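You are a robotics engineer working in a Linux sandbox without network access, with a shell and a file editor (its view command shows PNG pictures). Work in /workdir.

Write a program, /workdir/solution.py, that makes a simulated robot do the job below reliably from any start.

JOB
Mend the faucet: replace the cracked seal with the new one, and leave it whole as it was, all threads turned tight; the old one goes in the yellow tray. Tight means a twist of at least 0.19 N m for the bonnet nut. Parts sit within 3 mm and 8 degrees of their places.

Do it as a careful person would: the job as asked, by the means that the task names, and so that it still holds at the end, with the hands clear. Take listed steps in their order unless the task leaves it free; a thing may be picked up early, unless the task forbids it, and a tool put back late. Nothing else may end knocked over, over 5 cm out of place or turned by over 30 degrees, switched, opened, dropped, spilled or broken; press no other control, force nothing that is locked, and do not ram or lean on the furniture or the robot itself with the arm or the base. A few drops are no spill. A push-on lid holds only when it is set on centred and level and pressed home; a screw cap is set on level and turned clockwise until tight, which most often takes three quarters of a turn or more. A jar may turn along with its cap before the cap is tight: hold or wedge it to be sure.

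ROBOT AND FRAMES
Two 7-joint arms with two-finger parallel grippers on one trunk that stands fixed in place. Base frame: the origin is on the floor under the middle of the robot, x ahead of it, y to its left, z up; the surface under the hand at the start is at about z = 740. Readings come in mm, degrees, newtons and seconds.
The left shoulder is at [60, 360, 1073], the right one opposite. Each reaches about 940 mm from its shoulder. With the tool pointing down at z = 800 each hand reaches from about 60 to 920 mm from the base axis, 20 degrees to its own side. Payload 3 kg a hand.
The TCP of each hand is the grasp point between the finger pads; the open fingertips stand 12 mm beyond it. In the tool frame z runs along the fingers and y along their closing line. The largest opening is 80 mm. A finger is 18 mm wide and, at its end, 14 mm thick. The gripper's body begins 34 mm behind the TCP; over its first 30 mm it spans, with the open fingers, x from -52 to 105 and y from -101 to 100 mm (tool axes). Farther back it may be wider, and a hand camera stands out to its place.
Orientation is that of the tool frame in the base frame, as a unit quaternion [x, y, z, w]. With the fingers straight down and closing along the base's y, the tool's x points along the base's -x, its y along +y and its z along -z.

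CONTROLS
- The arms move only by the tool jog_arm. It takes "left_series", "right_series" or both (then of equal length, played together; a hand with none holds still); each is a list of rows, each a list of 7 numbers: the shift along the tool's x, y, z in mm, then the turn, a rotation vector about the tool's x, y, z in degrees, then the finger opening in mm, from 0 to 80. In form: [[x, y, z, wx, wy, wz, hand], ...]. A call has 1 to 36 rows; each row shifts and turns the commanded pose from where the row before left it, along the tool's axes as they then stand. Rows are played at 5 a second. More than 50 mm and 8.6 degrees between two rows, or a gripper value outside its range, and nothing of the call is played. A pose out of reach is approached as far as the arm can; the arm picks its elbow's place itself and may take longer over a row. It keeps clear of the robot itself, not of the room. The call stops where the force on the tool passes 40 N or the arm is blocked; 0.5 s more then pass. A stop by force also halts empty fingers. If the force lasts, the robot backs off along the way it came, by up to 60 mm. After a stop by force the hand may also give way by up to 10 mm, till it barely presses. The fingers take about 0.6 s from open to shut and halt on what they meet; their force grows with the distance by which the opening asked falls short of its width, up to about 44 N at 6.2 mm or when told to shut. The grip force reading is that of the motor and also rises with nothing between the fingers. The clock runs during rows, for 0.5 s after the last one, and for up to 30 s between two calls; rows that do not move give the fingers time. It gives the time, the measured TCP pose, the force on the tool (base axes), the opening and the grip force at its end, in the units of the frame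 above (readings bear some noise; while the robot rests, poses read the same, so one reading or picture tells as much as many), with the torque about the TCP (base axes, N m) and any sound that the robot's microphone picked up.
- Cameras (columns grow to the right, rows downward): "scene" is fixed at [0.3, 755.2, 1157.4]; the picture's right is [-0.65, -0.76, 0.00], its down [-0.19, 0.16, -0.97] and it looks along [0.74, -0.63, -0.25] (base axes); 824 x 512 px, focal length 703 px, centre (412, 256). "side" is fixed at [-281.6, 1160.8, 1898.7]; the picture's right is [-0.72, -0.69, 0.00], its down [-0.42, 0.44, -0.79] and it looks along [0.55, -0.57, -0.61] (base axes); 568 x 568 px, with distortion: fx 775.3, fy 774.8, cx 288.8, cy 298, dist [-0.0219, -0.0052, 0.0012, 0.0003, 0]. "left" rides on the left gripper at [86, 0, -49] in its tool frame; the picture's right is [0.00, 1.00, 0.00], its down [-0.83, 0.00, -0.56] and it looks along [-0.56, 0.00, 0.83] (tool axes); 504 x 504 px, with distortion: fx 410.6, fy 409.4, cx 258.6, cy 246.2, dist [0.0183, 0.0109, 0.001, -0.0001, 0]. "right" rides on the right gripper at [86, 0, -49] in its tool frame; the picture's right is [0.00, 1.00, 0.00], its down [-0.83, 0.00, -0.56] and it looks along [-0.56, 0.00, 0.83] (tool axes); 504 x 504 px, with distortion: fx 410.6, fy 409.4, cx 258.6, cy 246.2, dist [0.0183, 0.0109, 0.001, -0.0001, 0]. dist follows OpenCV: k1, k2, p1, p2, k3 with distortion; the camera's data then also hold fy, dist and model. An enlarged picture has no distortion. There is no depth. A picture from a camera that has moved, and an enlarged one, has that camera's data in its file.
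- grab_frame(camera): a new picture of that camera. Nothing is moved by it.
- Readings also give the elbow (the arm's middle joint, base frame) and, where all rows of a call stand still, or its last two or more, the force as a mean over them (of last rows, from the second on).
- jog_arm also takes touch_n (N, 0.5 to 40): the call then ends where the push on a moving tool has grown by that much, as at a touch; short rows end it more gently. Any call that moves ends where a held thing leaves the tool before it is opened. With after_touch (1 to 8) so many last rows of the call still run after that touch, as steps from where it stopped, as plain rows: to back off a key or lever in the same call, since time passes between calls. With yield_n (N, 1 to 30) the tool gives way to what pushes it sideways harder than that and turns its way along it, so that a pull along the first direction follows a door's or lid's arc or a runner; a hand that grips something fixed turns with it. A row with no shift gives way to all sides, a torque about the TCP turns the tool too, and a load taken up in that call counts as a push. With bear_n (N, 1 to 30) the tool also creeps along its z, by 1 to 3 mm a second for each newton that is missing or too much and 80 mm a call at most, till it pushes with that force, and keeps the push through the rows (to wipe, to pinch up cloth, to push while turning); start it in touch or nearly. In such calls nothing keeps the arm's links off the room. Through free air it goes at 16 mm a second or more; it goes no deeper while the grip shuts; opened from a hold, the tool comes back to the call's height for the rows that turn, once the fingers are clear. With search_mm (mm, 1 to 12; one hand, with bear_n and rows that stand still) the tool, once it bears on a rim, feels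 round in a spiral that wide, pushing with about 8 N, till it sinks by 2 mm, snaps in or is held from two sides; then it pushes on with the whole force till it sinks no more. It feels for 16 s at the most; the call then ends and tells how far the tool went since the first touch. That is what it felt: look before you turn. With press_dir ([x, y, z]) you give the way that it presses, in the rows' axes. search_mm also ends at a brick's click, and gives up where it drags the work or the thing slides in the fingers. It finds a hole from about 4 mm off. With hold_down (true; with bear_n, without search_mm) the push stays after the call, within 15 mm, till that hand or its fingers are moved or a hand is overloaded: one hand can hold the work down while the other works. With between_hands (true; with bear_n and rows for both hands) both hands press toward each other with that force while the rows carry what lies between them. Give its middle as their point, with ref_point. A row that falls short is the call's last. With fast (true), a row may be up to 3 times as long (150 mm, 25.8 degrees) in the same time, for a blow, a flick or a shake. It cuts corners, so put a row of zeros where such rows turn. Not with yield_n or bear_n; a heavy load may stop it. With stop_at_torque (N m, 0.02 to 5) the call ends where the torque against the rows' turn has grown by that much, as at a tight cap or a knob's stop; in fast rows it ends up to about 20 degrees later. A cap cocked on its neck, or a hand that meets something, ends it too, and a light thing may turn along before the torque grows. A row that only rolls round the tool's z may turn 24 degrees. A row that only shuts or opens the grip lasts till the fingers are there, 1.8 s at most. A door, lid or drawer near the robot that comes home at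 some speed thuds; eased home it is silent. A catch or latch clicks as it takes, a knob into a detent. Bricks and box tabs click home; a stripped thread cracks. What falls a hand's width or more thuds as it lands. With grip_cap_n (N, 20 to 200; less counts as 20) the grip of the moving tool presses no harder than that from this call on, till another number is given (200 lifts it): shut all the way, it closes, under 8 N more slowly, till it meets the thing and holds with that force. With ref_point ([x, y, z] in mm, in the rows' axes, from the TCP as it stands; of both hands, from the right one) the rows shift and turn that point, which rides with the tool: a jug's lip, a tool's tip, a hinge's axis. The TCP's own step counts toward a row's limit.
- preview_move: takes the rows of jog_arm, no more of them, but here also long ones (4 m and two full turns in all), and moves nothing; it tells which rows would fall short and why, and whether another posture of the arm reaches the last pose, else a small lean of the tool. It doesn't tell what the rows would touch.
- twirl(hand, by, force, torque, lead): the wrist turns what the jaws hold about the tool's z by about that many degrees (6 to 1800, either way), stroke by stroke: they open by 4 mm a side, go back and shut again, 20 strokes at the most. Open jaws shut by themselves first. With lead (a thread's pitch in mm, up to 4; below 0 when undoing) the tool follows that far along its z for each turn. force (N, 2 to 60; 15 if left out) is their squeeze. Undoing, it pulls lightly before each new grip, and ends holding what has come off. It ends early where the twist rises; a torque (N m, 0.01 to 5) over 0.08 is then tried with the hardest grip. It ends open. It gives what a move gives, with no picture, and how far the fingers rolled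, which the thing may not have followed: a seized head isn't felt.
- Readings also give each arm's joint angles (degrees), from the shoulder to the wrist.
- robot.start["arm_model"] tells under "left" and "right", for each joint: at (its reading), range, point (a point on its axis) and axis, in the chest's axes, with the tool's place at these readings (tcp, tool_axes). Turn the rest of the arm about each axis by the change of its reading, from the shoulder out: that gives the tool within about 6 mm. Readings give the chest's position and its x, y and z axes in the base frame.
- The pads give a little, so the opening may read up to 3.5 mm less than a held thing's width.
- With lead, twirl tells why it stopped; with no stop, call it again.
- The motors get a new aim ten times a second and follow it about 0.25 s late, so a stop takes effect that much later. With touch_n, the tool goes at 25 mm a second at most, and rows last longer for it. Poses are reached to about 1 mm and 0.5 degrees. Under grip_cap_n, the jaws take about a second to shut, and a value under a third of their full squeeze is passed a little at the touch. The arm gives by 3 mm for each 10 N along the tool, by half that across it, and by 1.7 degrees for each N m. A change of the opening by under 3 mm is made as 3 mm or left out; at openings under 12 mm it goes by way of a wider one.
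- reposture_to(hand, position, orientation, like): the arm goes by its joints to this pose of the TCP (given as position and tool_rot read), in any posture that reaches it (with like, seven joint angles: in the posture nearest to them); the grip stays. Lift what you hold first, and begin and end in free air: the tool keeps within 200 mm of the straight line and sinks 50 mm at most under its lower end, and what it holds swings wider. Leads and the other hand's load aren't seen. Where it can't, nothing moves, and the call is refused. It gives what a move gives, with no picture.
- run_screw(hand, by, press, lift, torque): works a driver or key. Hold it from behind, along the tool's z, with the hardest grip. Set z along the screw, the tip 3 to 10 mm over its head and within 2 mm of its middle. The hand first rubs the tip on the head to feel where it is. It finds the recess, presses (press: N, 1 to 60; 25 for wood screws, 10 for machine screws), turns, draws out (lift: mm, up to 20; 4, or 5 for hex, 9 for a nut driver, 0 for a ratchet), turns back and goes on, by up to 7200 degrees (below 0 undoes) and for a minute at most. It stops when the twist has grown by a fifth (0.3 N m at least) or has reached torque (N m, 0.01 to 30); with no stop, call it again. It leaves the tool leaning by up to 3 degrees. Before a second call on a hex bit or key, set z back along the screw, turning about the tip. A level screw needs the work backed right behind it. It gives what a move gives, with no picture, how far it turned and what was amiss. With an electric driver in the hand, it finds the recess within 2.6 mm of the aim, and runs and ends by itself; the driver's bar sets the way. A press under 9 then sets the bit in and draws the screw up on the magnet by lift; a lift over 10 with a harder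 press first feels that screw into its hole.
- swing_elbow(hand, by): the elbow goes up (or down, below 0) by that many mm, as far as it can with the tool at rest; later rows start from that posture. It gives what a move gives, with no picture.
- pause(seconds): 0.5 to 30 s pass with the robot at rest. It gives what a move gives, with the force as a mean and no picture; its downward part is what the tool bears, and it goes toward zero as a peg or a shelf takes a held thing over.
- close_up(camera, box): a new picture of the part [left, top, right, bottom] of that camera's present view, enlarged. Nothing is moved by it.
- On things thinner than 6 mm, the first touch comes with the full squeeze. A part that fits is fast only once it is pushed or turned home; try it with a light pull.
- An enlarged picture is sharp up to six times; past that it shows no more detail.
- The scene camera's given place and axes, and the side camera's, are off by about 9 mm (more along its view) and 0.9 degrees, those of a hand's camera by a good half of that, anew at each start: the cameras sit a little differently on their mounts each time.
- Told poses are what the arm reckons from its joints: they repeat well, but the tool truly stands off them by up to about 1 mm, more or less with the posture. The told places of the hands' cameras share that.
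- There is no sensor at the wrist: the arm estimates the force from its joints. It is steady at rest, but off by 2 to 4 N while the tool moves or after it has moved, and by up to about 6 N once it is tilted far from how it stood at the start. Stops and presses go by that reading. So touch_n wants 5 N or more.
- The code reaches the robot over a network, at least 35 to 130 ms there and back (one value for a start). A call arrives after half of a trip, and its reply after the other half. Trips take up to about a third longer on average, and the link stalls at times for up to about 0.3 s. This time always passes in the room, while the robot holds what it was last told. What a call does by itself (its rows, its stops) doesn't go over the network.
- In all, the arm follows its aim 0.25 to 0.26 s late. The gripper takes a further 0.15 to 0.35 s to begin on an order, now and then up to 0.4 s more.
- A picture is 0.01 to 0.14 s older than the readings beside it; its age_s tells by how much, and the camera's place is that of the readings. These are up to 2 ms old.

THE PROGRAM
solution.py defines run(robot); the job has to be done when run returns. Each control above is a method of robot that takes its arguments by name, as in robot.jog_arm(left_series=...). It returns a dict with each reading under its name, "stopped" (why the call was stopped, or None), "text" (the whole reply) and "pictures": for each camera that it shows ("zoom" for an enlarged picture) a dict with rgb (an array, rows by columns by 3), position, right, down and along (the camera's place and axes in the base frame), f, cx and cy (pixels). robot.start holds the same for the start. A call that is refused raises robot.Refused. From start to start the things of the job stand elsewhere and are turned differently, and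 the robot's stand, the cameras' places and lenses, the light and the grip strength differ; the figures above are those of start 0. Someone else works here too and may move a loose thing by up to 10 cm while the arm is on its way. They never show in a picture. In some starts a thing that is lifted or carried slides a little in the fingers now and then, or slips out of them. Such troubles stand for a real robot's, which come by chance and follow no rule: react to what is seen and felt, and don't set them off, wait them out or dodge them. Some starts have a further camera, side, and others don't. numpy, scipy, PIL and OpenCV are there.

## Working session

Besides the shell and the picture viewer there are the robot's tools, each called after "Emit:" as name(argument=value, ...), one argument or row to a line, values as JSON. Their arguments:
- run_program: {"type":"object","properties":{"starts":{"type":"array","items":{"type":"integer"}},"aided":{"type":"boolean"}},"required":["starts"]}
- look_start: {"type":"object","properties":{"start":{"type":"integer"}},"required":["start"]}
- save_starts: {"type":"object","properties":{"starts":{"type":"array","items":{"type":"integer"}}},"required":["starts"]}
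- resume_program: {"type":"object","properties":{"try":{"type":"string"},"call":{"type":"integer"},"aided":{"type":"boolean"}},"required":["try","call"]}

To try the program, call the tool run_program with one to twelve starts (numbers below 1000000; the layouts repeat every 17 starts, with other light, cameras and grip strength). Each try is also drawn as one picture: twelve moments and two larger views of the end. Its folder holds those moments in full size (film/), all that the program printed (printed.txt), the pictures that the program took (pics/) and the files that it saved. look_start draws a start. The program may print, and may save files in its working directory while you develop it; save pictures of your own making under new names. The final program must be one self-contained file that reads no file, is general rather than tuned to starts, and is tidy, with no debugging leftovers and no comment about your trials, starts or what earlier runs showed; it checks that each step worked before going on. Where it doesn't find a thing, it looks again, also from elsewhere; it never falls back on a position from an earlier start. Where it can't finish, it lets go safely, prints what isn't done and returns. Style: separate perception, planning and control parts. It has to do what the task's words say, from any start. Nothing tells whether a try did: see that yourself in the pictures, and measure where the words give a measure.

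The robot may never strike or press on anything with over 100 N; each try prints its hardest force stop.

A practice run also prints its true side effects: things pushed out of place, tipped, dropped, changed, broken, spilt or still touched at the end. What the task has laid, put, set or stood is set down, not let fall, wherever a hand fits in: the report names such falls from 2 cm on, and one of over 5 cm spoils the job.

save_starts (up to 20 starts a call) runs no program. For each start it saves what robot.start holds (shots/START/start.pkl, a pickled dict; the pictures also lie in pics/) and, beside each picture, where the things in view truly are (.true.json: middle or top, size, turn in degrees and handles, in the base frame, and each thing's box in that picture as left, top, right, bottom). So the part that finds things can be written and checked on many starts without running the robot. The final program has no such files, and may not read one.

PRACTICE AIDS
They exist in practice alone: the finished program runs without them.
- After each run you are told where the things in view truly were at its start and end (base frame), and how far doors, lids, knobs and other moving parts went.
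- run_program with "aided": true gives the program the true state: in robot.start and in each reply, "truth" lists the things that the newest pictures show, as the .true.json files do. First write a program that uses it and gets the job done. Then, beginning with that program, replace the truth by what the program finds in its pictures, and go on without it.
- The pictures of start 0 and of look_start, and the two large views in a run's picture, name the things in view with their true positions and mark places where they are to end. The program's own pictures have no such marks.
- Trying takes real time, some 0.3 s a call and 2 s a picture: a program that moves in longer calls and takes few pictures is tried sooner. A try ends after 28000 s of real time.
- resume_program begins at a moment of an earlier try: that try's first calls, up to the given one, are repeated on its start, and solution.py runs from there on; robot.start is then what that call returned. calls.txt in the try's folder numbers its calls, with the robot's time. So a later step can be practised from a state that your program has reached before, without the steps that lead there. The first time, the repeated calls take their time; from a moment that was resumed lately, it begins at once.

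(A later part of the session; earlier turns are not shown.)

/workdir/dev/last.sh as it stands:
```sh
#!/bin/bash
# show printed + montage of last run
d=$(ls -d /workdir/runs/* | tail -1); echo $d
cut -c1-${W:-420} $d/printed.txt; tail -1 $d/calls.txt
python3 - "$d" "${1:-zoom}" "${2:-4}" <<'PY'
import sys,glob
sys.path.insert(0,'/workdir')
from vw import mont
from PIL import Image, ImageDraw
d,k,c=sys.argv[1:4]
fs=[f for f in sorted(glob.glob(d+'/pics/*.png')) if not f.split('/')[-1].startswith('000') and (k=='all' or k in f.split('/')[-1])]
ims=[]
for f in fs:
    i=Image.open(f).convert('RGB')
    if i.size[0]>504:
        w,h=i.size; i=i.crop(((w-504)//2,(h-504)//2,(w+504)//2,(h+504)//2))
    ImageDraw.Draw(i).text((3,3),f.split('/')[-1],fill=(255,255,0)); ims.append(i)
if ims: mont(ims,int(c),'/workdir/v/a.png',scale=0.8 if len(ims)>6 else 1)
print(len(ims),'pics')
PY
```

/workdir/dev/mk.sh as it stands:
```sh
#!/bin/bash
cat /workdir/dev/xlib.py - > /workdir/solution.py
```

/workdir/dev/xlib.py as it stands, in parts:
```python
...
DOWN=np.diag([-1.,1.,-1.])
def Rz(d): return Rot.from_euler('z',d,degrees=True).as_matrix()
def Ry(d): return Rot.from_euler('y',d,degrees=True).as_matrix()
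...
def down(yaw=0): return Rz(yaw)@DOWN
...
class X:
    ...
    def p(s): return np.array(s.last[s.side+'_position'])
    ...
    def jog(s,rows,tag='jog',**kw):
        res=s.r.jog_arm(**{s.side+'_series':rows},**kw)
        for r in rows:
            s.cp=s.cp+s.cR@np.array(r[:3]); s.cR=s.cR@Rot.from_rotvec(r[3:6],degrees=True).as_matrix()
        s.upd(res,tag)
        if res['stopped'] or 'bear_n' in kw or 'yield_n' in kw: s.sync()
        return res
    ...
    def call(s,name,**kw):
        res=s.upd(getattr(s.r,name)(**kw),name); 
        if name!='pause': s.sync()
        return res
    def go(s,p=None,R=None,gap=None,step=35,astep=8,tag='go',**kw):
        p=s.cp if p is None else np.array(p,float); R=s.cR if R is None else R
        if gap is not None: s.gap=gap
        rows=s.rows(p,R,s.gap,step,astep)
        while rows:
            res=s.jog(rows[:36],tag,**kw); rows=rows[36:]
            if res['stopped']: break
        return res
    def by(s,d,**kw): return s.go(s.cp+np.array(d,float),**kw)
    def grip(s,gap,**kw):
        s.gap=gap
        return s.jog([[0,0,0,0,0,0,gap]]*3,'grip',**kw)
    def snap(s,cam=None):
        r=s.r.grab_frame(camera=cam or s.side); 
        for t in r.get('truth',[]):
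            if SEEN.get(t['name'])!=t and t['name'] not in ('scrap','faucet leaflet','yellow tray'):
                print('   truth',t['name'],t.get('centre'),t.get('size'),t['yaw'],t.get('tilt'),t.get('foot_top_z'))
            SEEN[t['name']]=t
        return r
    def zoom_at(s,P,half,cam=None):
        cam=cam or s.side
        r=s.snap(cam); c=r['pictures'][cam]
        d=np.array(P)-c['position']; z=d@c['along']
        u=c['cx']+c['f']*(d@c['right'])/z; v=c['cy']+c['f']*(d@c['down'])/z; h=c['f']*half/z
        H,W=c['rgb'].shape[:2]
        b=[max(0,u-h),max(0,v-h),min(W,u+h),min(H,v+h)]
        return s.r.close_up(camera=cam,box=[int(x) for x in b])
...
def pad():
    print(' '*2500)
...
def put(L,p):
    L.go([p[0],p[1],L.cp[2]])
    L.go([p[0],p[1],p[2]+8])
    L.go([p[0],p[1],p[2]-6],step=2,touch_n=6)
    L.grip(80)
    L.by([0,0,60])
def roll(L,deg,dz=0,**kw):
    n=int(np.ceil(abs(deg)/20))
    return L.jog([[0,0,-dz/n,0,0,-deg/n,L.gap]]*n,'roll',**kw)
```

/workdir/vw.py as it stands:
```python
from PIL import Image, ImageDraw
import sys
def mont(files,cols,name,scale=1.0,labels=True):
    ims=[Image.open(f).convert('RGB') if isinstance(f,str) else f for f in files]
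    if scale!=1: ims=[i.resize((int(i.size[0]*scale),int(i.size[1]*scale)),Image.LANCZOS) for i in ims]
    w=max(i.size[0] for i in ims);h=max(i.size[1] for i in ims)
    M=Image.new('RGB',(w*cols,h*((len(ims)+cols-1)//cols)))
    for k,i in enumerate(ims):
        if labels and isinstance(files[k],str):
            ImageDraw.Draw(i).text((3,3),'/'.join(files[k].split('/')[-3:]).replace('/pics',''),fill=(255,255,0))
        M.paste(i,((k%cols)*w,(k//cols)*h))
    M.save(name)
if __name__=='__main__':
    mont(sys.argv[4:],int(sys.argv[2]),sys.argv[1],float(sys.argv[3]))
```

```bash
cd /workdir; W=200 dev/last.sh zoom 5
```

```text
/workdir/runs/010_start0
[grip] t=168.0 p=[669.9  71.2 913.6] d=[0.  0.  0.1] e=[90.49  0.32 -0.33] F=[-0.9, 0.5, -2.6] T=[-0.1, -0.09, -0.17] gap=47.6 gf=43.8 stop=None []
[go] t=170.0 p=[ 669.5   70.8 1008.8] d=[-0.4 -0.4  0.3] e=[90.49  0.32 -0.16] F=[0.0, -1.1, -3.0] T=[0.18, 0.07, -0.07] gap=47.6 gf=43.7 stop=None []
   truth new seal [674.0, -53.0, 744.0] [34.0, 34.0, 9.0] -175.0 0 [740.0, 749.0]
   truth faucet cartridge [670.0, 70.0, 899.0] [35.0, 35.0, 69.0] -90.0 0 [865.0, 934.0]
   truth pressure ring [670.0, 70.0, 900.0] [35.0, 35.0, 9.0] -90.0 0 [896.0, 905.0]
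   truth faucet handle [451.0, -15.0, 757.0] [112.0, 40.0, 35.0] -90.0 0 [740.0, 775.0]
   truth bonnet nut [669.0, 70.0, 983.0] [48.0, 48.0, 65.0] 66.0 0 [950.0, 1015.0]
   truth trim sleeve [450.0, 150.0, 780.0] [56.0, 56.0, 81.0] -90.0 0 [740.0, 821.0]
   truth cracked seal [670.0, 70.0, 860.0] [34.0, 34.0, 9.0] -90.0 0 [856.0, 865.0]
[go] t=173.2 p=[ 549.8  279.9 1008.5] d=[-0.2 -0.1  0.5] e=[ 0.23  0.11 -0.11] F=[0.9, -2.1, -2.2] T=[0.29, 0.12, 0.0] gap=47.6 gf=43.3 stop=None []
[go] t=174.1 p=[ 549.9  279.7 1008.5] d=[-0.1 -0.3  0.5] e=[ 0.34  0.11 -0.11] F=[1.0, -2.0, -1.7] T=[0.31, 0.09, 0.01] gap=47.6 gf=43.8 stop=None []
[go] t=175.8 p=[550.3 279.9 806.1] d=[ 0.3 -0.1  0.1] e=[ 0.34  0.11 -0.23] F=[0.8, 0.7, -1.6] T=[-0.02, 0.12, -0.11] gap=47.6 gf=43.7 stop=None []
[go] t=177.8 p=[550.5 279.6 798.8] d=[ 0.5 -0.4  6.8] e=[ 0.34  0.11 -0.23] F=[0.8, 0.4, -1.0] T=[0.07, 0.17, 0.0] gap=47.6 gf=43.5 stop=stopped in row 7 (left hand): the force on the tool changed by 
[grip] t=179.6 p=[550.5 279.6 798.8] d=[0. 0. 0.] e=[ 0.34  0.11 -0.23] F=[0.9, 0.2, -0.4] T=[0.07, 0.18, 0.02] gap=79.6 gf=0.1 stop=None []
[go] t=180.6 p=[549.3 279.1 857.9] d=[-1.2 -0.5 -0.9] e=[ 0.34  0.11 -0.11] F=[1.4, -0.3, -0.6] T=[0.08, 0.26, -0.02] gap=79.6 gf=0.0 stop=None []
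   truth bonnet nut [551.0, 279.0, 773.0] [48.0, 48.0, 65.0] -24.0 0 [740.0, 805.0]
[go] t=182.4 p=[548.5 279.4 999.7] d=[-1.5 -0.6 -0.3] e=[ 0.34  0.11 -0.11] F=[0.5, -0.3, -2.3] T=[-0.01, 0.12, -0.13] gap=79.6 gf=0.1 stop=None []
[go] t=185.4 p=[667.5  69.4 968.7] d=[-2.5 -0.6 -1.3] e=[-90.16  -0.     0.49] F=[0.2, 0.1, -0.9] T=[-0.04, 0.1, -0.01] gap=79.6 gf=0.0 stop=None []
[go] t=187.4 p=[667.6  68.6 908.5] d=[-2.4 -1.4 -0.5] e=[-90.16  -0.08   0.41] F=[1.4, -1.1, 1.5] T=[0.14, 0.22, -0.03] gap=55.4 gf=0.0 stop=None []
[grip] t=189.6 p=[667.8  68.8 908. ] d=[-2.2 -1.2 -1. ] e=[-90.16  -0.24   0.4 ] F=[1.4, -0.9, 1.3] T=[0.09, 0.24, -0.1] gap=33.8 gf=25.7 stop=None []
   truth faucet cartridge [669.0, 70.0, 900.0] [35.0, 35.0, 69.0] -90.0 2 [865.0, 935.0]
   truth pressure ring [668.0, 70.0, 901.0] [35.0, 35.0, 9.0] -89.0 2 [896.0, 906.0]
   truth cracked seal [670.0, 70.0, 861.0] [34.0, 34.0, 9.0] -90.0 2 [856.0, 866.0]
   truth cracked seal [670.0, 70.0, 861.0] [34.0, 34.0, 9.0] -90.0 1 [856.0, 866.0]
[go] t=191.8 p=[668.   68.6 914.1] d=[-2.  -1.4 -0.9] e=[-90.16  -0.24   0.4 ] F=[0.9, -0.8, -1.3] T=[0.11, 0.15, -0.16] gap=33.8 gf=26.0 stop=None []
[go] t=193.4 p=[667.5  68.4 959.5] d=[-2.5 -1.6 -0.5] e=[-90.16  -0.24   0.4 ] F=[0.4, 0.5, -2.4] T=[0.08, 0.0, -0.1] gap=33.8 gf=25.8 stop=None []
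   truth faucet cartridge [670.0, 70.0, 899.0] [35.0, 35.0, 69.0] -90.0 0 [865.0, 934.0]
   truth pressure ring [667.0, 70.0, 952.0] [35.0, 35.0, 9.0] -89.0 2 [947.0, 957.0]
   truth cracked seal [670.0, 70.0, 860.0] [34.0, 34.0, 9.0] -90.0 0 [856.0, 865.0]
[go] t=196.2 p=[418.4 299.9 999.1] d=[-1.6 -0.1 -0.9] e=[-90.16  -0.24   0.4 ] F=[1.9, -1.4, -0.6] T=[0.15, 0.23, -0.07] gap=33.8 gf=25.5 stop=None []
[go] t=197.0 p=[418.6 299.9 999.2] d=[-1.4 -0.1 -0.8] e=[-90.16  -0.24   0.4 ] F=[1.6, -1.0, -0.7] T=[0.11, 0.2, -0.07] gap=33.8 gf=26.0 stop=None []
[go] t=199.0 p=[418.9 300.1 760.9] d=[-1.1  0.1 -0.1] e=[-90.16  -0.24   0.4 ] F=[1.1, 0.3, 0.4] T=[-0.07, 0.25, 0.01] gap=33.8 gf=25.7 stop=None []
[go] t=200.9 p=[418.8 301.2 752.3] d=[-1.2  1.2  5.3] e=[-90.16  -0.08   0.41] F=[2.3, 0.1, 0.9] T=[0.06, 0.27, 0.02] gap=33.8 gf=25.8 stop=stopped in row 6 (left hand): the force on the tool changed 
[grip] t=202.7 p=[419.3 300.7 752.2] d=[ 0.5 -0.5 -0.1] e=[-90.16  -0.24   0.4 ] F=[1.9, -0.1, 0.1] T=[0.04, 0.19, -0.08] gap=80.1 gf=0.2 stop=None []
[go] t=203.7 p=[419.  300.8 812.3] d=[ 0.2 -0.4  0. ] e=[-90.    -0.24   0.41] F=[0.4, -1.1, -0.7] T=[0.17, 0.1, -0.07] gap=80.1 gf=0.1 stop=None []
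   truth pressure ring [420.0, 302.0, 744.0] [35.0, 35.0, 9.0] -89.0 0 [740.0, 749.0]
[go] t=205.7 p=[ 419.   300.4 1000.6] d=[-1.   0.4  0.6] e=[-90.16  -0.24   0.4 ] F=[0.7, -0.5, -1.8] T=[0.1, 0.12, -0.12] gap=80.1 gf=0.0 stop=None []
[go] t=208.3 p=[669.3  69.6 971.1] d=[-0.7 -0.4  1.1] e=[-90.16   0.32  -0.16] F=[0.1, 1.3, -1.2] T=[-0.13, 0.17, -0.07] gap=80.1 gf=0.1 stop=None []
                                                                                                                                                                                                        
130 208.5 s close_up
10 pics
```

View /workdir/v/a.png

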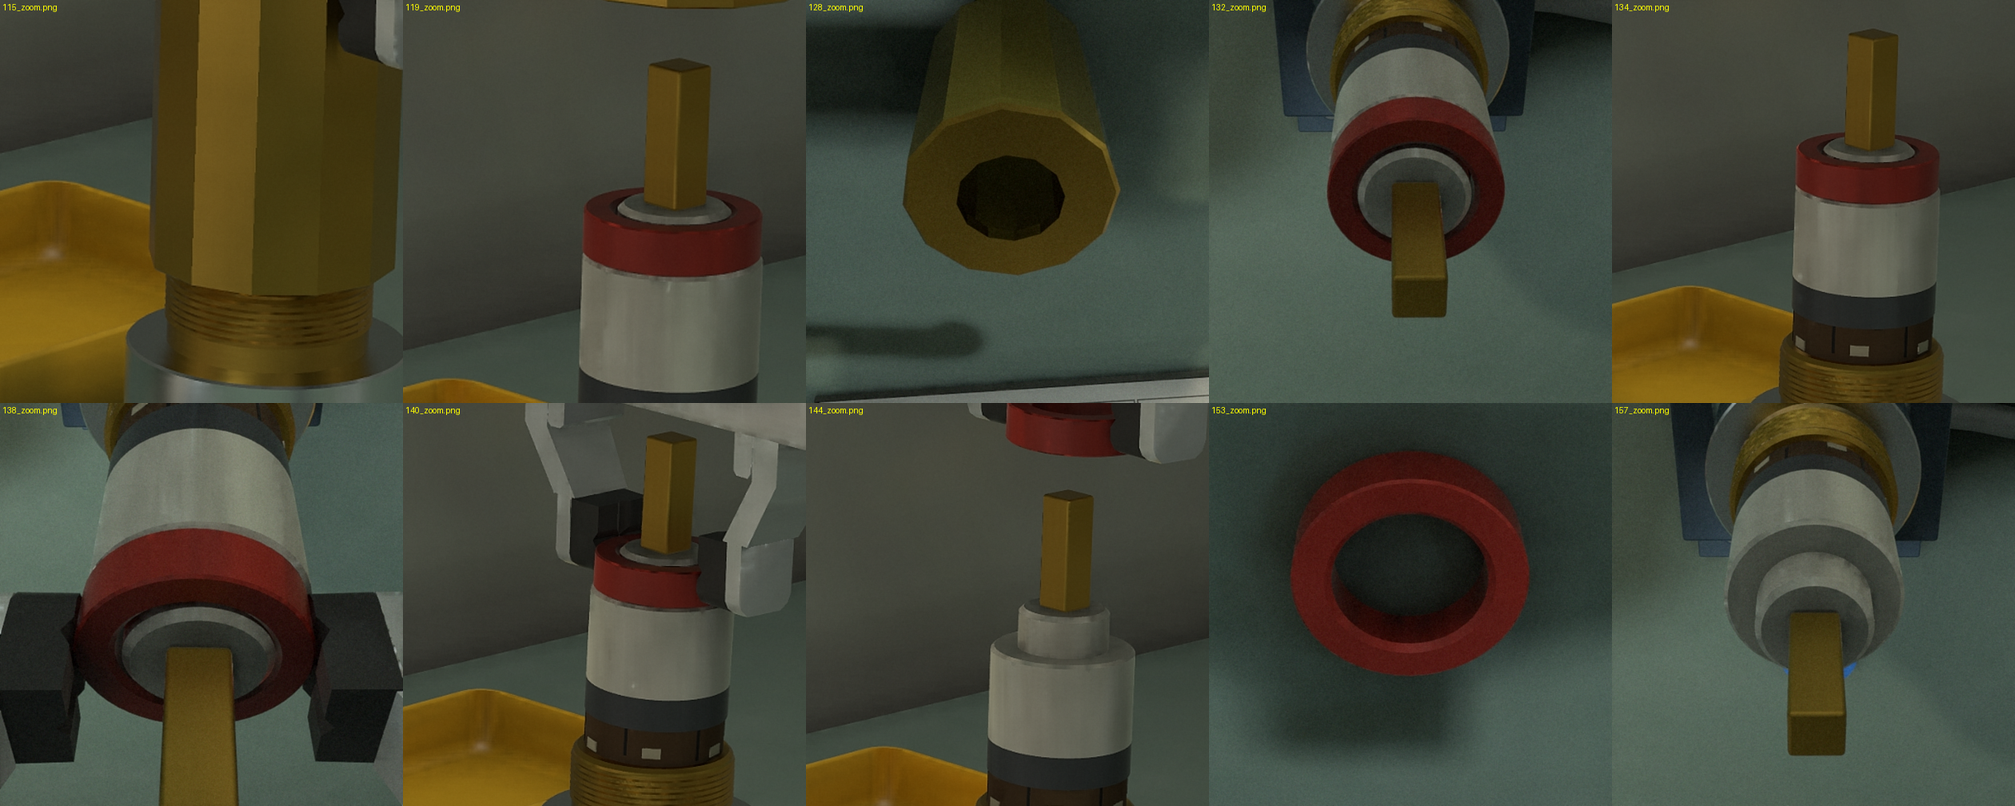

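```bash
cd /workdir; cat >> dev/xlib.py <<'EOF'
def exact(L,p,R=None,n=3,**kw):
    R=L.cR if R is None else R
    L.go(p,R,**kw)
    for i in range(n):
        e=np.array(p)-L.p; rv=Rot.from_matrix(L.R.T@R).as_rotvec(degrees=True)
        if np.linalg.norm(e)<0.45 and np.linalg.norm(rv)<0.3: break
        L.jog([[*map(float,L.R.T@e),*map(float,rv),L.gap]],'fix')
    L.cp=np.array(p,float);L.cR=R
EOF
dev/mk.sh <<'EOF'
def run(robot):
    L=X(robot,'left',80)
    exact(L,[670,70,950],down(-90))
    exact(L,[670,70,903],down(-90),step=15,gap=55)
    L.grip(0,grip_cap_n=25)
    L.zoom_at([670,70,900],30)
    for i in range(4): L.by([0,0,3],step=1)
    L.zoom_at([670,70,875],30,'scene')
    L.by([0,0,45],step=10)
    L.zoom_at([670,70,865],30,'scene')
    L.zoom_at([670,70,865],30)
    L.go([560,180,1150],Rz(-45)@Ry(100)@DOWN@Rz(0))
    L.zoom_at(L.p+L.R@[0,0,38],35,'scene')
    L.go([560,180,1000],down(-90))
    put(L,[560,-130,778])
    L.zoom_at([560,-130,775],45)
    L.go([560,-130,950])
    exact(L,[670,70,920],down(-90))
    L.zoom_at([670,70,865],25)
    exact(L,[670,70,872],down(-90),step=15,gap=55)
    L.grip(0,grip_cap_n=20)
    L.zoom_at([670,70,865],30)
    for i in range(4): L.by([0,0,3],step=1)
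    L.by([0,0,45],step=10)
    L.zoom_at([670,70,860],30)
    L.zoom_at([670,70,860],30,'scene')
    pad()
EOF
```

```text
(no output)
```

Emit:
resume_program(
  try="010_start0",
  call=130,
  aided=true,
)

```text
start 0: the program ran to its end; ended at 260 s after 54 calls; force stops 0; side effects: mx worn is still touched; picture: runs/011_start0/film.png
truly, at the start (base frame, mm): new seal middle [674.0, -53.0, 744.0], turned -175.0 degrees; faucet handle middle [670.0, 107.0, 936.0], turned -90.0 degrees; trim sleeve middle [670.0, 70.0, 879.0], turned -90.0 degrees; scrap top [900.0, -78.0, 744.0], turned -87.0 degrees
truly, at the end (base frame, mm): new seal middle [674.0, -53.0, 744.0], turned -175.0 degrees; faucet cartridge middle [558.0, -131.0, 774.0], turned -81.0 degrees; pressure ring middle [420.0, 302.0, 744.0], turned -89.0 degrees; faucet handle middle [451.0, -15.0, 757.0], turned -90.0 degrees; bonnet nut middle [551.0, 279.0, 773.0], turned -24.0 degrees; trim sleeve middle [450.0, 150.0, 780.0], turned -90.0 degrees; cracked seal middle [670.0, 70.0, 917.0], turned -90.0 degrees; scrap top [900.0, -78.0, 744.0], turned -87.0 degrees; yellow tray middle [900.0, -78.0, 752.0], turned -87.0 degrees; faucet leaflet middle [786.0, 413.0, 873.0], turned -84.0 degrees
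```

```bash
cd /workdir; W=170 dev/last.sh zoom 5
```

```text
/workdir/runs/011_start0
[go] t=209.3 p=[669.9  70.  951.2] d=[-0.1  0.   1.2] e=[-90.16  -0.32   0.16] F=[0.5, -0.9, 0.8] T=[0.13, 0.14, -0.1] gap=80.1 gf=0.1 stop=None []
[fix] t=210.2 p=[669.9  69.7 949.5] d=[-0.19 -0.3   0.7 ] e=[-90.16   0.08  -0.24] F=[0.8, -0.8, 0.3] T=[0.12, 0.17, -0.15] gap=80.1 gf=0.1 stop=None []
[fix] t=210.9 p=[669.8  69.7 949.4] d=[-0.39 -0.6   0.1 ] e=[-89.51   0.08  -0.24] F=[0.6, -0.6, 0.3] T=[0.22, 0.19, -0.17] gap=80.1 gf=0.1 stop=None []
[fix] t=211.7 p=[670.3  70.3 950.2] d=[-0.1  -0.29  0.3 ] e=[-90.16  -0.32   0.16] F=[0.8, -1.7, -0.2] T=[0.22, 0.17, -0.06] gap=80.1 gf=0.0 stop=None []
[go] t=213.1 p=[670.5  70.3 903.3] d=[0.5 0.3 0.3] e=[-90.16  -0.16   0.32] F=[0.2, 0.3, 1.0] T=[0.1, 0.08, -0.03] gap=55.1 gf=0.1 stop=None []
[fix] t=213.9 p=[669.8  69.5 903.4] d=[ 0.3 -0.2  0.7] e=[-90.16   0.24  -0.08] F=[0.0, 0.5, 0.1] T=[0.12, 0.13, -0.06] gap=55.1 gf=0.1 stop=None []
[fix] t=214.8 p=[670.9  70.7 902.6] d=[1.2 0.5 0.3] e=[-89.68  -0.32   0.  ] F=[0.0, -1.0, 0.7] T=[0.2, 0.17, -0.05] gap=55.1 gf=0.0 stop=None []
[fix] t=215.6 p=[669.3  70.6 903.3] d=[0.5  1.1  0.59] e=[-90.16  -0.16  -0.  ] F=[0.8, -0.6, 0.4] T=[0.23, 0.16, -0.13] gap=55.1 gf=0.0 stop=None []
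[grip] t=218.0 p=[669.8  70.1 902.8] d=[-0.2  0.1 -0.2] e=[-90.16  -0.     0.16] F=[0.4, -1.2, 0.1] T=[0.19, 0.14, -0.13] gap=33.5 gf=26.0 stop=None []
   truth new seal [674.0, -53.0, 744.0] [34.0, 34.0, 9.0] -175.0 0 [740.0, 749.0]
   truth faucet cartridge [670.0, 70.0, 900.0] [35.0, 35.0, 69.0] -90.0 0 [865.0, 934.0]
   truth faucet handle [451.0, -15.0, 757.0] [112.0, 40.0, 35.0] -90.0 0 [740.0, 775.0]
   truth bonnet nut [551.0, 279.0, 773.0] [48.0, 48.0, 65.0] -24.0 0 [740.0, 805.0]
   truth trim sleeve [450.0, 150.0, 780.0] [56.0, 56.0, 81.0] -90.0 0 [740.0, 821.0]
   truth cracked seal [670.0, 70.0, 860.0] [34.0, 34.0, 9.0] -90.0 0 [856.0, 865.0]
[go] t=219.4 p=[669.7  70.2 906. ] d=[-0.3  0.2  0. ] e=[-90.16  -0.     0.16] F=[0.2, -0.5, -1.5] T=[0.07, 0.11, -0.23] gap=33.5 gf=26.2 stop=None []
[go] t=220.6 p=[669.6  70.2 909.2] d=[-0.4  0.2  0.2] e=[-90.16  -0.     0.16] F=[0.3, -0.5, -2.0] T=[0.15, 0.09, -0.16] gap=33.5 gf=26.1 stop=None []
[go] t=221.8 p=[669.4  70.1 912.4] d=[-0.6  0.1  0.4] e=[-90.16  -0.     0.16] F=[0.2, -1.0, -2.5] T=[0.21, 0.05, -0.17] gap=33.5 gf=27.0 stop=None []
[go] t=223.0 p=[669.5  70.4 915.5] d=[-0.5  0.4  0.5] e=[-90.16  -0.     0.16] F=[0.5, -1.3, -2.3] T=[0.2, 0.05, -0.2] gap=33.5 gf=26.1 stop=None []
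   truth faucet cartridge [670.0, 70.0, 912.0] [35.0, 35.0, 69.0] -90.0 0 [878.0, 947.0]
   truth pressure ring [420.0, 302.0, 744.0] [35.0, 35.0, 9.0] -89.0 0 [740.0, 749.0]
[go] t=224.8 p=[669.3  69.9 959.9] d=[-0.7 -0.1 -0.1] e=[-90.16  -0.     0.16] F=[0.7, -0.8, -1.7] T=[0.23, 0.07, -0.09] gap=33.5 gf=25.8 stop=None []
   truth faucet cartridge [669.0, 70.0, 957.0] [35.0, 35.0, 69.0] -90.0 0 [922.0, 991.0]
   truth faucet cartridge [669.0, 70.0, 957.0] [35.0, 35.0, 69.0] -90.0 0 [922.0, 992.0]
[go] t=228.8 p=[ 559.8  180.2 1150.4] d=[-0.2  0.2  0.4] e=[-99.79  44.07 103.84] F=[0.0, -3.0, -3.2] T=[0.14, 0.64, -0.66] gap=33.5 gf=25.6 stop=None []
   truth faucet cartridge [556.0, 183.0, 1152.0] [35.0, 35.0, 69.0] 82.0 97 [1128.0, 1176.0]
[go] t=232.5 p=[559.7 180.1 999.9] d=[-0.3  0.1 -0.1] e=[-90.16   0.08  -0.08] F=[0.2, -1.1, 0.3] T=[0.2, 0.07, 0.03] gap=33.5 gf=25.1 stop=None []
[go] t=234.9 p=[ 558.7 -129.1  999.5] d=[-1.3  0.9 -0.5] e=[-90.08   0.08   0.08] F=[0.9, 1.4, -0.5] T=[-0.12, 0.24, -0.17] gap=33.5 gf=26.1 stop=None []
[go] t=236.9 p=[ 559.5 -129.   785.9] d=[-0.5  1.  -0.1] e=[-90.08   0.08  -0.08] F=[0.9, -1.0, -1.2] T=[0.19, 0.16, -0.02] gap=33.5 gf=25.0 stop=None []
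[go] t=238.9 p=[ 559.  -129.4  779.5] d=[-1.   0.6  7.5] e=[-90.08   0.16   0.  ] F=[0.9, 0.2, -0.4] T=[0.0, 0.19, -0.02] gap=33.3 gf=24.8 stop=stopped in row 7 (left han
[grip] t=240.8 p=[ 559.2 -129.4  779.6] d=[0.2 0.  0.1] e=[-90.08   0.16   0.  ] F=[0.9, 0.2, 0.1] T=[-0.02, 0.2, -0.03] gap=79.8 gf=0.0 stop=None []
[go] t=241.8 p=[ 558.6 -129.2  839.7] d=[-0.4  0.2  0.2] e=[-90.08   0.16   0.  ] F=[0.5, -0.5, -0.4] T=[0.11, 0.15, -0.11] gap=79.8 gf=0.0 stop=None []
   truth faucet cartridge [558.0, -131.0, 774.0] [35.0, 35.0, 69.0] -81.0 0 [740.0, 809.0]
[go] t=243.4 p=[ 559.5 -129.8  950.3] d=[-0.5  0.2  0.3] e=[-90.08   0.16   0.  ] F=[0.1, -0.1, -1.2] T=[0.11, 0.15, -0.07] gap=79.8 gf=0.0 stop=None []
[go] t=245.6 p=[669.7  70.5 919.8] d=[-0.3  0.5 -0.2] e=[-90.08   0.24  -0.08] F=[0.0, 0.1, 0.2] T=[-0.03, 0.05, -0.07] gap=79.8 gf=0.0 stop=None []
[fix] t=246.4 p=[670.6  70.2 919.9] d=[ 0.3  0.7 -0.3] e=[-90.08  -0.24   0.4 ] F=[0.1, 0.4, 0.3] T=[-0.06, 0.12, -0.01] gap=79.8 gf=0.0 stop=None []
[fix] t=247.2 p=[669.8  69.5 920.8] d=[0.1 0.2 0.5] e=[-90.16  -0.24  -0.41] F=[0.3, 0.0, -0.3] T=[0.03, 0.12, -0.22] gap=79.8 gf=0.0 stop=None []
[fix] t=248.0 p=[670.   70.5 919. ] d=[ 0.11  0.7  -0.5 ] e=[-89.51   0.16  -0.  ] F=[0.5, -0.2, 0.8] T=[0.09, 0.08, -0.17] gap=79.8 gf=0.1 stop=None []
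[go] t=249.6 p=[669.7  69.9 871.5] d=[-0.3 -0.1 -0.5] e=[-89.51   0.16  -0.  ] F=[0.0, 1.2, 0.9] T=[-0.1, 0.08, -0.06] gap=56.4 gf=0.1 stop=None []
[fix] t=250.4 p=[669.8  70.1 872.2] d=[-0.5  0.  -0.3] e=[-90.     0.16  -0.  ] F=[0.4, 0.4, -0.3] T=[0.02, 0.15, -0.07] gap=56.4 gf=0.1 stop=None []
[grip] t=253.0 p=[669.7  70.1 872.2] d=[-0.3  0.1  0.2] e=[-90.     0.16  -0.  ] F=[0.3, 0.5, -0.7] T=[0.01, 0.12, -0.04] gap=33.3 gf=16.8 stop=None []
   truth cracked seal [670.0, 70.0, 861.0] [34.0, 34.0, 9.0] -90.0 0 [856.0, 865.0]
[go] t=254.4 p=[669.7  70.2 874.7] d=[-0.3  0.2 -0.3] e=[-90.     0.16  -0.  ] F=[-0.3, 0.7, -1.4] T=[-0.03, 0.02, -0.19] gap=33.3 gf=17.1 stop=None []
[go] t=255.6 p=[669.5  70.2 878.5] d=[-0.5  0.2  0.5] e=[-90.     0.16  -0.  ] F=[-0.1, 0.6, -2.0] T=[0.02, 0.16, -0.17] gap=33.3 gf=16.8 stop=None []
[go] t=256.8 p=[669.5  70.3 881. ] d=[-0.5  0.3  0. ] e=[-90.     0.16  -0.  ] F=[0.2, 0.2, -1.5] T=[0.04, 0.09, -0.18] gap=33.0 gf=16.7 stop=None []
[go] t=258.0 p=[669.5  70.3 883.4] d=[-0.5  0.3 -0.6] e=[-90.     0.16  -0.  ] F=[1.3, 0.2, -1.7] T=[-0.02, 0.19, -0.19] gap=33.0 gf=16.4 stop=None []
[go] t=259.6 p=[670.   70.4 928.6] d=[ 0.   0.4 -0.4] e=[-90.     0.16  -0.  ] F=[-0.2, -0.2, -1.8] T=[0.1, 0.13, -0.06] gap=33.0 gf=16.9 stop=None []
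   truth cracked seal [670.0, 70.0, 917.0] [34.0, 34.0, 9.0] -90.0 0 [912.0, 921.0]
   truth cracked seal [670.0, 70.0, 917.0] [34.0, 34.0, 9.0] -90.0 0 [913.0, 922.0]
                                                                                                                                                                          
184 260.0 s close_up
11 pics
```

View /workdir/v/a.png

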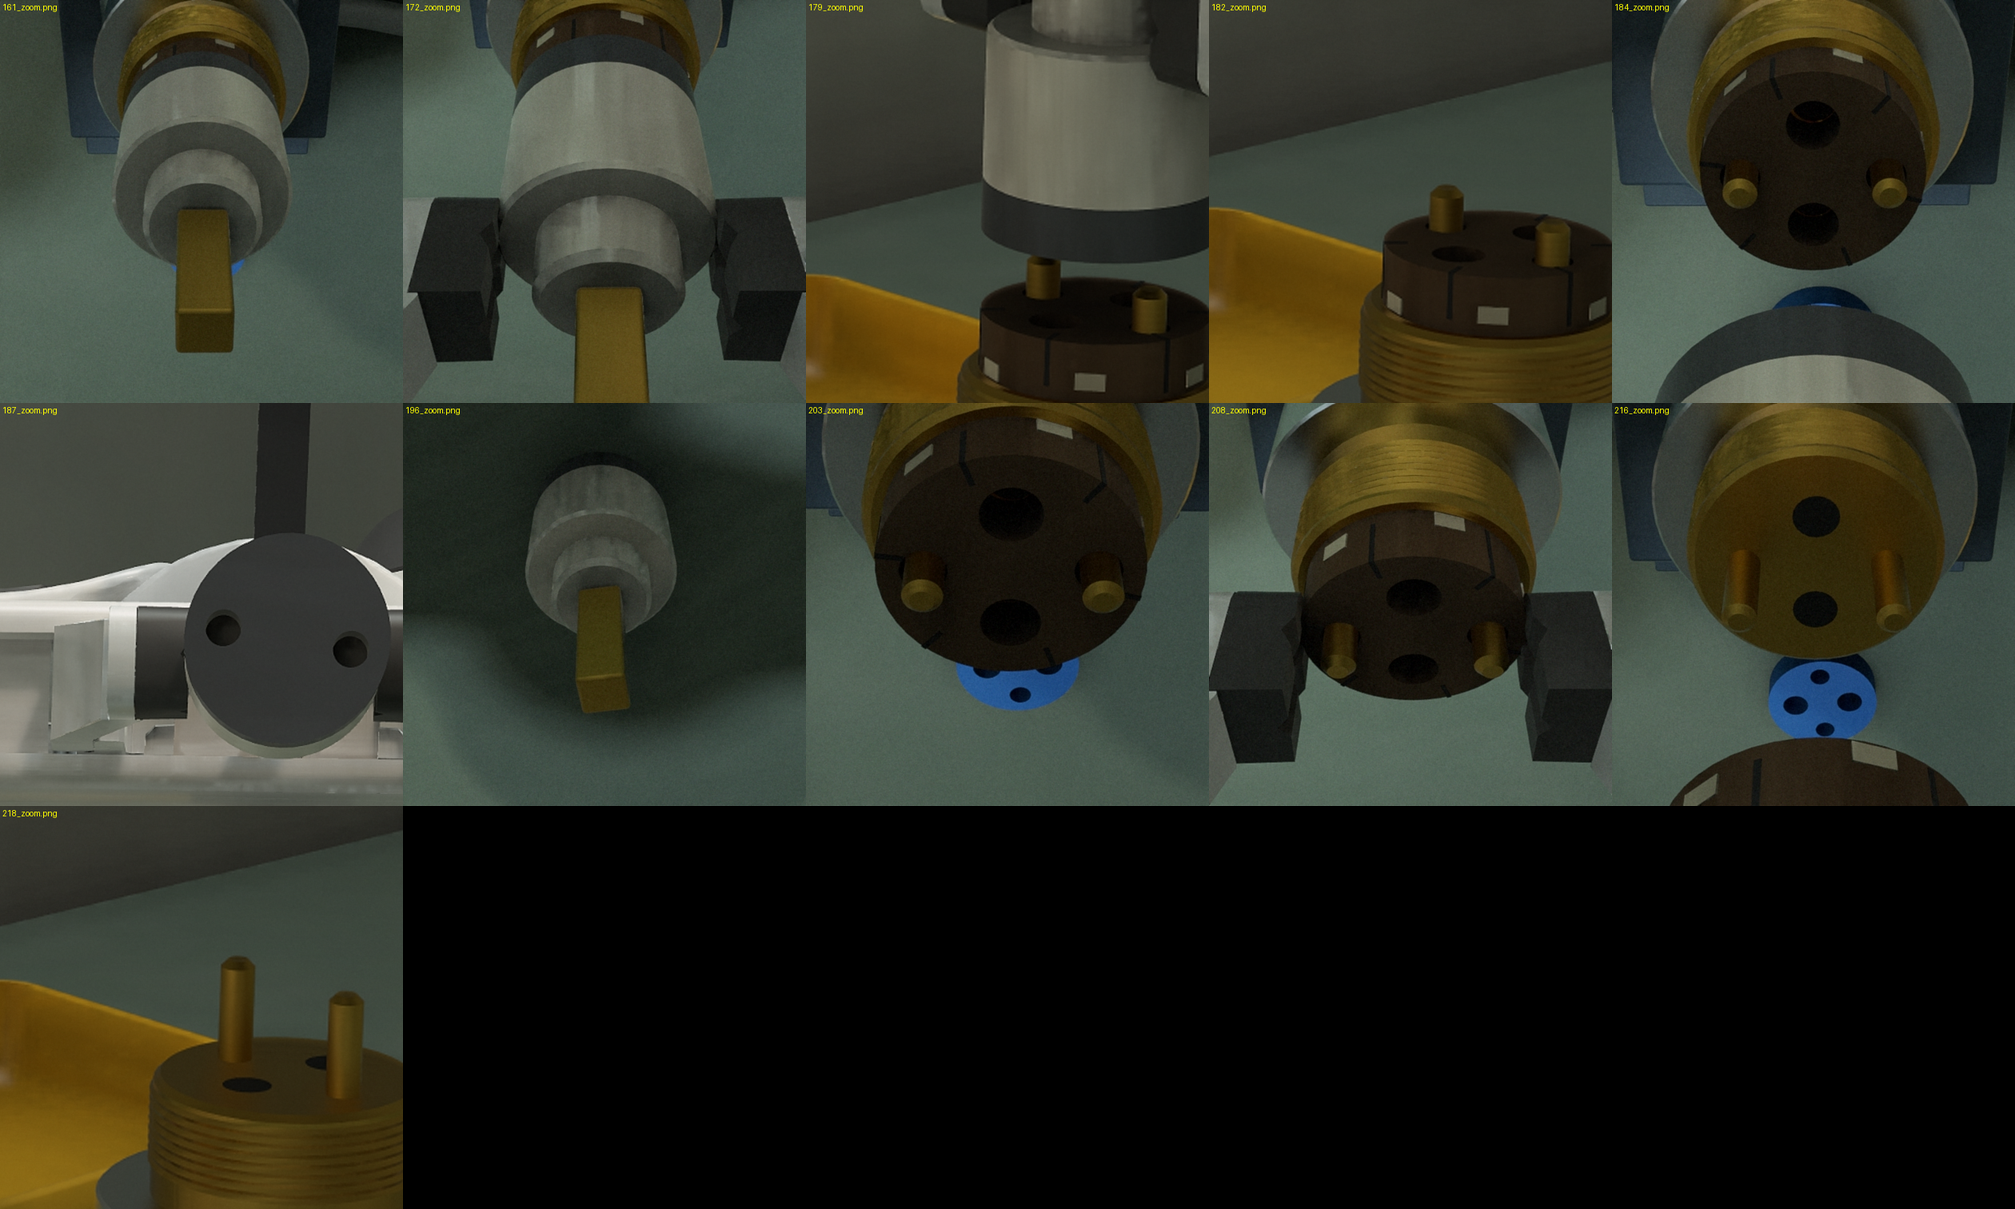

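```bash
cd /workdir; grep -h "stopped in" runs/*/printed.txt | sed 's/.*stop=//' | cut -c1-420 | sort | uniq | head -5
dev/mk.sh <<'EOF'
import time
class A(X):
    held=None; rel=None
    def upd(s,res,tag=''):
        super().upd(res,tag)
        for t in res.get('truth',[]): TR[t['name']]=t
        if s.held in [t['name'] for t in res.get('truth',[])]:
            t=TR[s.held]; rel=np.r_[s.R.T@(np.array(t['centre'])-s.p), t['yaw']-Rot.from_matrix(s.R@DOWN.T).as_euler('zyx',degrees=True)[0], t['tilt']]
            if s.rel is None: s.rel=rel
            d=rel-s.rel; d[3]=(d[3]+180)%360-180
            if np.abs(d[:3]).max()>1.4 or np.abs(d[3:]).max()>1.6:
                print('EVENT',s.held,res['time_s'],'moved in hand',d,'at',s.p,'gap',res['left_finger_gap'],res['stopped']); s.rel=rel
        if res['stopped'] and 'left the tool' in res['stopped']:
            print('EVENT LOST',s.held,res['time_s'],s.p); s.held=None; s.call('pause',seconds=3); s.snap('scene'); s.snap('side'); s.snap(); raise SystemExit
        return res
TR={}
def run(robot):
    try: job(robot)
    except SystemExit: pass
    pad()
def job(robot):
    L=A(robot,'left'); Rr=X(robot,'right')
    Rr.go([350,-450,1150],down(-20))
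    for t in robot.start['truth']: TR[t['name']]=t
    F=np.array(TR['trim sleeve']['centre'][:2]); S=np.array(TR['new seal']['centre'][:2])
    spots=[np.array(p) for p in [(400,-100),(400,30),(400,160),(400,290),(400,420),(520,400),(520,280),(520,160),(520,30),(520,-100)] if np.linalg.norm(S-p)>120]
    def at(xy,z): return [xy[0],xy[1],z]
    def grab(name,xy,z,yaw=-90,gap=80,cap=200,over=1000):
        L.go(at(L.cp,max(over,L.cp[2]))); L.go(at(xy,over),down(yaw),gap=gap)
        exact(L,at(xy,z+45),down(yaw),n=1); L.snap()
        L.go(at(xy,z),step=15); L.grip(0,grip_cap_n=cap); L.held=name; L.rel=None
    def lift(z):
        L.by([0,0,8],step=2); L.go(at(L.cp,z),step=15)
    def park(xy,z):
        L.go(at(xy,L.cp[2])); L.go(at(xy,z+8)); L.go(at(xy,z-6),step=2,touch_n=6)
        L.held=None; L.grip(80); L.by([0,0,60])
    def fit(name,z0,z1,force=6):
        L.go(at(L.cp,z0+15)); L.go(at(F,z0+15),down(-90)); exact(L,at(F,z0+5),down(-90),n=1); L.snap()
        L.go(at(F,z1-3-force*.3),step=3,touch_n=force)
        print('FIT',name,L.p[2]-z1,TR[name])
    grab('faucet handle',F,936); lift(965); park(spots[0],755)
    grab('trim sleeve',F,905); lift(1012); park(spots[2],807)
    grab('bonnet nut',F,903,yaw=-210); L.held=None
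    for k in range(6):
        roll(L,270,1.125)
        if k<5: L.grip(58); roll(L,-270); L.grip(0)
    L.held='bonnet nut'; L.rel=None
    lift(1005); L.go(R=down(-90)); park(spots[3],799)
    grab('faucet cartridge',F,903,gap=55); lift(925); park(spots[1],778)
    grab('cracked seal',F,870,gap=55,cap=25); lift(900); park([560,-180],754)
    t=TR['new seal']; yaw=(t['yaw']+180)%180-180
    if np.linalg.norm(np.array(t['centre'][:2])-[60,360])>790 or np.linalg.norm(np.array(t['centre'][:2])-F)<110: return
    grab('new seal',t['centre'],753.5,yaw=yaw,gap=55,cap=25); lift(900)
    fit('new seal',887,869.5); L.held=None; L.grip(55)
    grab('faucet cartridge',TR['faucet cartridge']['centre'],778,gap=55); lift(925)
    fit('faucet cartridge',911,903); L.held=None; L.grip(55)
    grab('bonnet nut',TR['bonnet nut']['centre'],799); lift(1005)
    fit('bonnet nut',995,903); L.held=None
    L.grip(58); roll(L,135); L.grip(0)
    for k in range(8):
        r=L.jog([[0,0,1.5/24,0,0,15,0]]*18,'screw',stop_at_torque=0.3,bear_n=4)
        print('NUT',TR['bonnet nut'])
        L.grip(58)
        if r['stopped']: break
        exact(L,at(F,L.p[2]),n=0); roll(L,270); L.grip(0)
    grab('trim sleeve',TR['trim sleeve']['centre'],807); lift(1012)
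    fit('trim sleeve',1001,905,25); L.held=None; L.grip(80)
    c=TR['faucet handle']['centre']
    grab('faucet handle',[c[0],c[1]-36],755); lift(965)
    fit('faucet handle',950,936,15); L.held=None; L.grip(80)
    L.by([0,0,100]); L.snap()
EOF
```

```text
stopped in row 11 (left hand): the force on the tool changed by as much as was asked; the commanded pose now lies on the row's line, as far along as the tool got []
stopped in row 2 (left hand): the held thing left the tool; the commanded pose is now the measured one pics=[] ["left joints allow a turn about the tool's z of: [260.0, -100.0]", 'stopped in row 2 (left hand): the held thing left the tool; the commanded pose is now the measured one']
stopped in row 5 (left hand): the force on the tool changed by as much as was asked; the commanded pose now lies on the row's line, as far along as the tool got []
stopped in row 6 (left hand): the force on the tool changed by as much as was asked; the commanded pose now lies on the row's line, as far along as the tool got []
stopped in row 7 (left hand): the force on the tool changed by as much as was asked; the commanded pose now lies on the row's line, as far along as the tool got []
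```

Emit:
run_program(
  starts=[0,2,3,4],
  aided=true,
)

```text
start 0: the program ran to its end; ended at 351 s after 199 calls; force stops 1, the hardest at 47 N; side effects: none; picture: runs/012_start0/film.png
truly, at the start (base frame, mm): new seal middle [674.0, -53.0, 744.0], turned -175.0 degrees; faucet handle middle [670.0, 107.0, 936.0], turned -90.0 degrees; trim sleeve middle [670.0, 70.0, 879.0], turned -90.0 degrees; scrap top [900.0, -78.0, 744.0], turned -87.0 degrees
truly, at the end (base frame, mm): new seal middle [670.0, 70.0, 860.0], turned -90.0 degrees; faucet cartridge middle [649.0, -146.0, 760.0], turned -2.0 degrees; faucet handle middle [668.0, 113.0, 929.0], turned -91.0 degrees; bonnet nut middle [649.0, -151.0, 763.0], turned -5.0 degrees; trim sleeve middle [670.0, 70.0, 879.0], turned -90.0 degrees; cracked seal middle [559.0, -180.0, 744.0], turned -90.0 degrees; scrap top [900.0, -78.0, 744.0], turned -87.0 degrees; yellow tray middle [900.0, -78.0, 752.0], turned -87.0 degrees; faucet leaflet middle [786.0, 413.0, 873.0], turned -84.0 degrees

start 2: the program ran to its end; ended at 354 s after 194 calls; force stops 4, the hardest at 43 N; side effects: none; picture: runs/012_start2/film.png
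truly, at the start (base frame, mm): new seal middle [646.0, -20.0, 744.0], turned 36.0 degrees; faucet handle middle [720.0, 157.0, 936.0], turned -90.0 degrees; trim sleeve middle [720.0, 120.0, 879.0], turned -90.0 degrees; scrap top [757.0, -102.0, 744.0], turned -171.0 degrees; yellow tray middle [757.0, -102.0, 752.0], turned -171.0 degrees
truly, at the end (base frame, mm): new seal middle [720.0, 120.0, 860.0], turned 90.0 degrees; faucet cartridge middle [720.0, 120.0, 899.0], turned -90.0 degrees; pressure ring middle [720.0, 120.0, 900.0], turned -90.0 degrees; faucet handle middle [412.0, -31.0, 757.0], turned -99.0 degrees; bonnet nut middle [720.0, 120.0, 879.0], turned 89.0 degrees; trim sleeve middle [517.0, -315.0, 768.0], turned -32.0 degrees; cracked seal middle [561.0, -181.0, 744.0], turned -90.0 degrees; scrap top [757.0, -102.0, 744.0], turned -171.0 degrees; yellow tray middle [757.0, -102.0, 752.0], turned -171.0 degrees

start 3: the program ran to its end; ended at 312 s after 184 calls; force stops 0; side effects: none; picture: runs/012_start3/film.png
truly, at the start (base frame, mm): new seal middle [623.0, -60.0, 744.0], turned -166.0 degrees; faucet handle middle [670.0, 107.0, 936.0], turned -90.0 degrees; trim sleeve middle [670.0, 70.0, 879.0], turned -90.0 degrees; scrap top [808.0, -88.0, 744.0], turned -152.0 degrees
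truly, at the end (base frame, mm): new seal middle [670.0, 70.0, 861.0], turned -91.0 degrees; faucet handle middle [671.0, 107.0, 938.0], turned -91.0 degrees; trim sleeve middle [670.0, 70.0, 881.0], turned -90.0 degrees; cracked seal middle [559.0, -180.0, 744.0], turned -90.0 degrees; scrap top [808.0, -88.0, 744.0], turned -152.0 degrees; yellow tray middle [808.0, -88.0, 752.0], turned -152.0 degrees

start 4: the program ran to its end; ended at 345 s after 195 calls; force stops 0; side effects: none; picture: runs/012_start4/film.png
truly, at the start (base frame, mm): new seal middle [553.0, 72.0, 744.0], turned 117.0 degrees; faucet handle middle [670.0, 57.0, 936.0], turned -90.0 degrees; trim sleeve middle [670.0, 20.0, 879.0], turned -90.0 degrees; scrap top [704.0, -174.0, 744.0], turned -71.0 degrees; faucet leaflet middle [756.0, 363.0, 873.0], turned -92.0 degrees; yellow tray middle [704.0, -174.0, 752.0], turned -71.0 degrees
truly, at the end (base frame, mm): new seal middle [670.0, 19.0, 860.0], turned 91.0 degrees; faucet handle middle [669.0, 56.0, 936.0], turned -89.0 degrees; trim sleeve middle [670.0, 20.0, 880.0], turned -89.0 degrees; cracked seal middle [560.0, -181.0, 744.0], turned -90.0 degrees; scrap top [704.0, -174.0, 744.0], turned -71.0 degrees; yellow tray middle [704.0, -174.0, 752.0], turned -71.0 degrees; faucet leaflet middle [756.0, 363.0, 873.0], turned -92.0 degrees
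```

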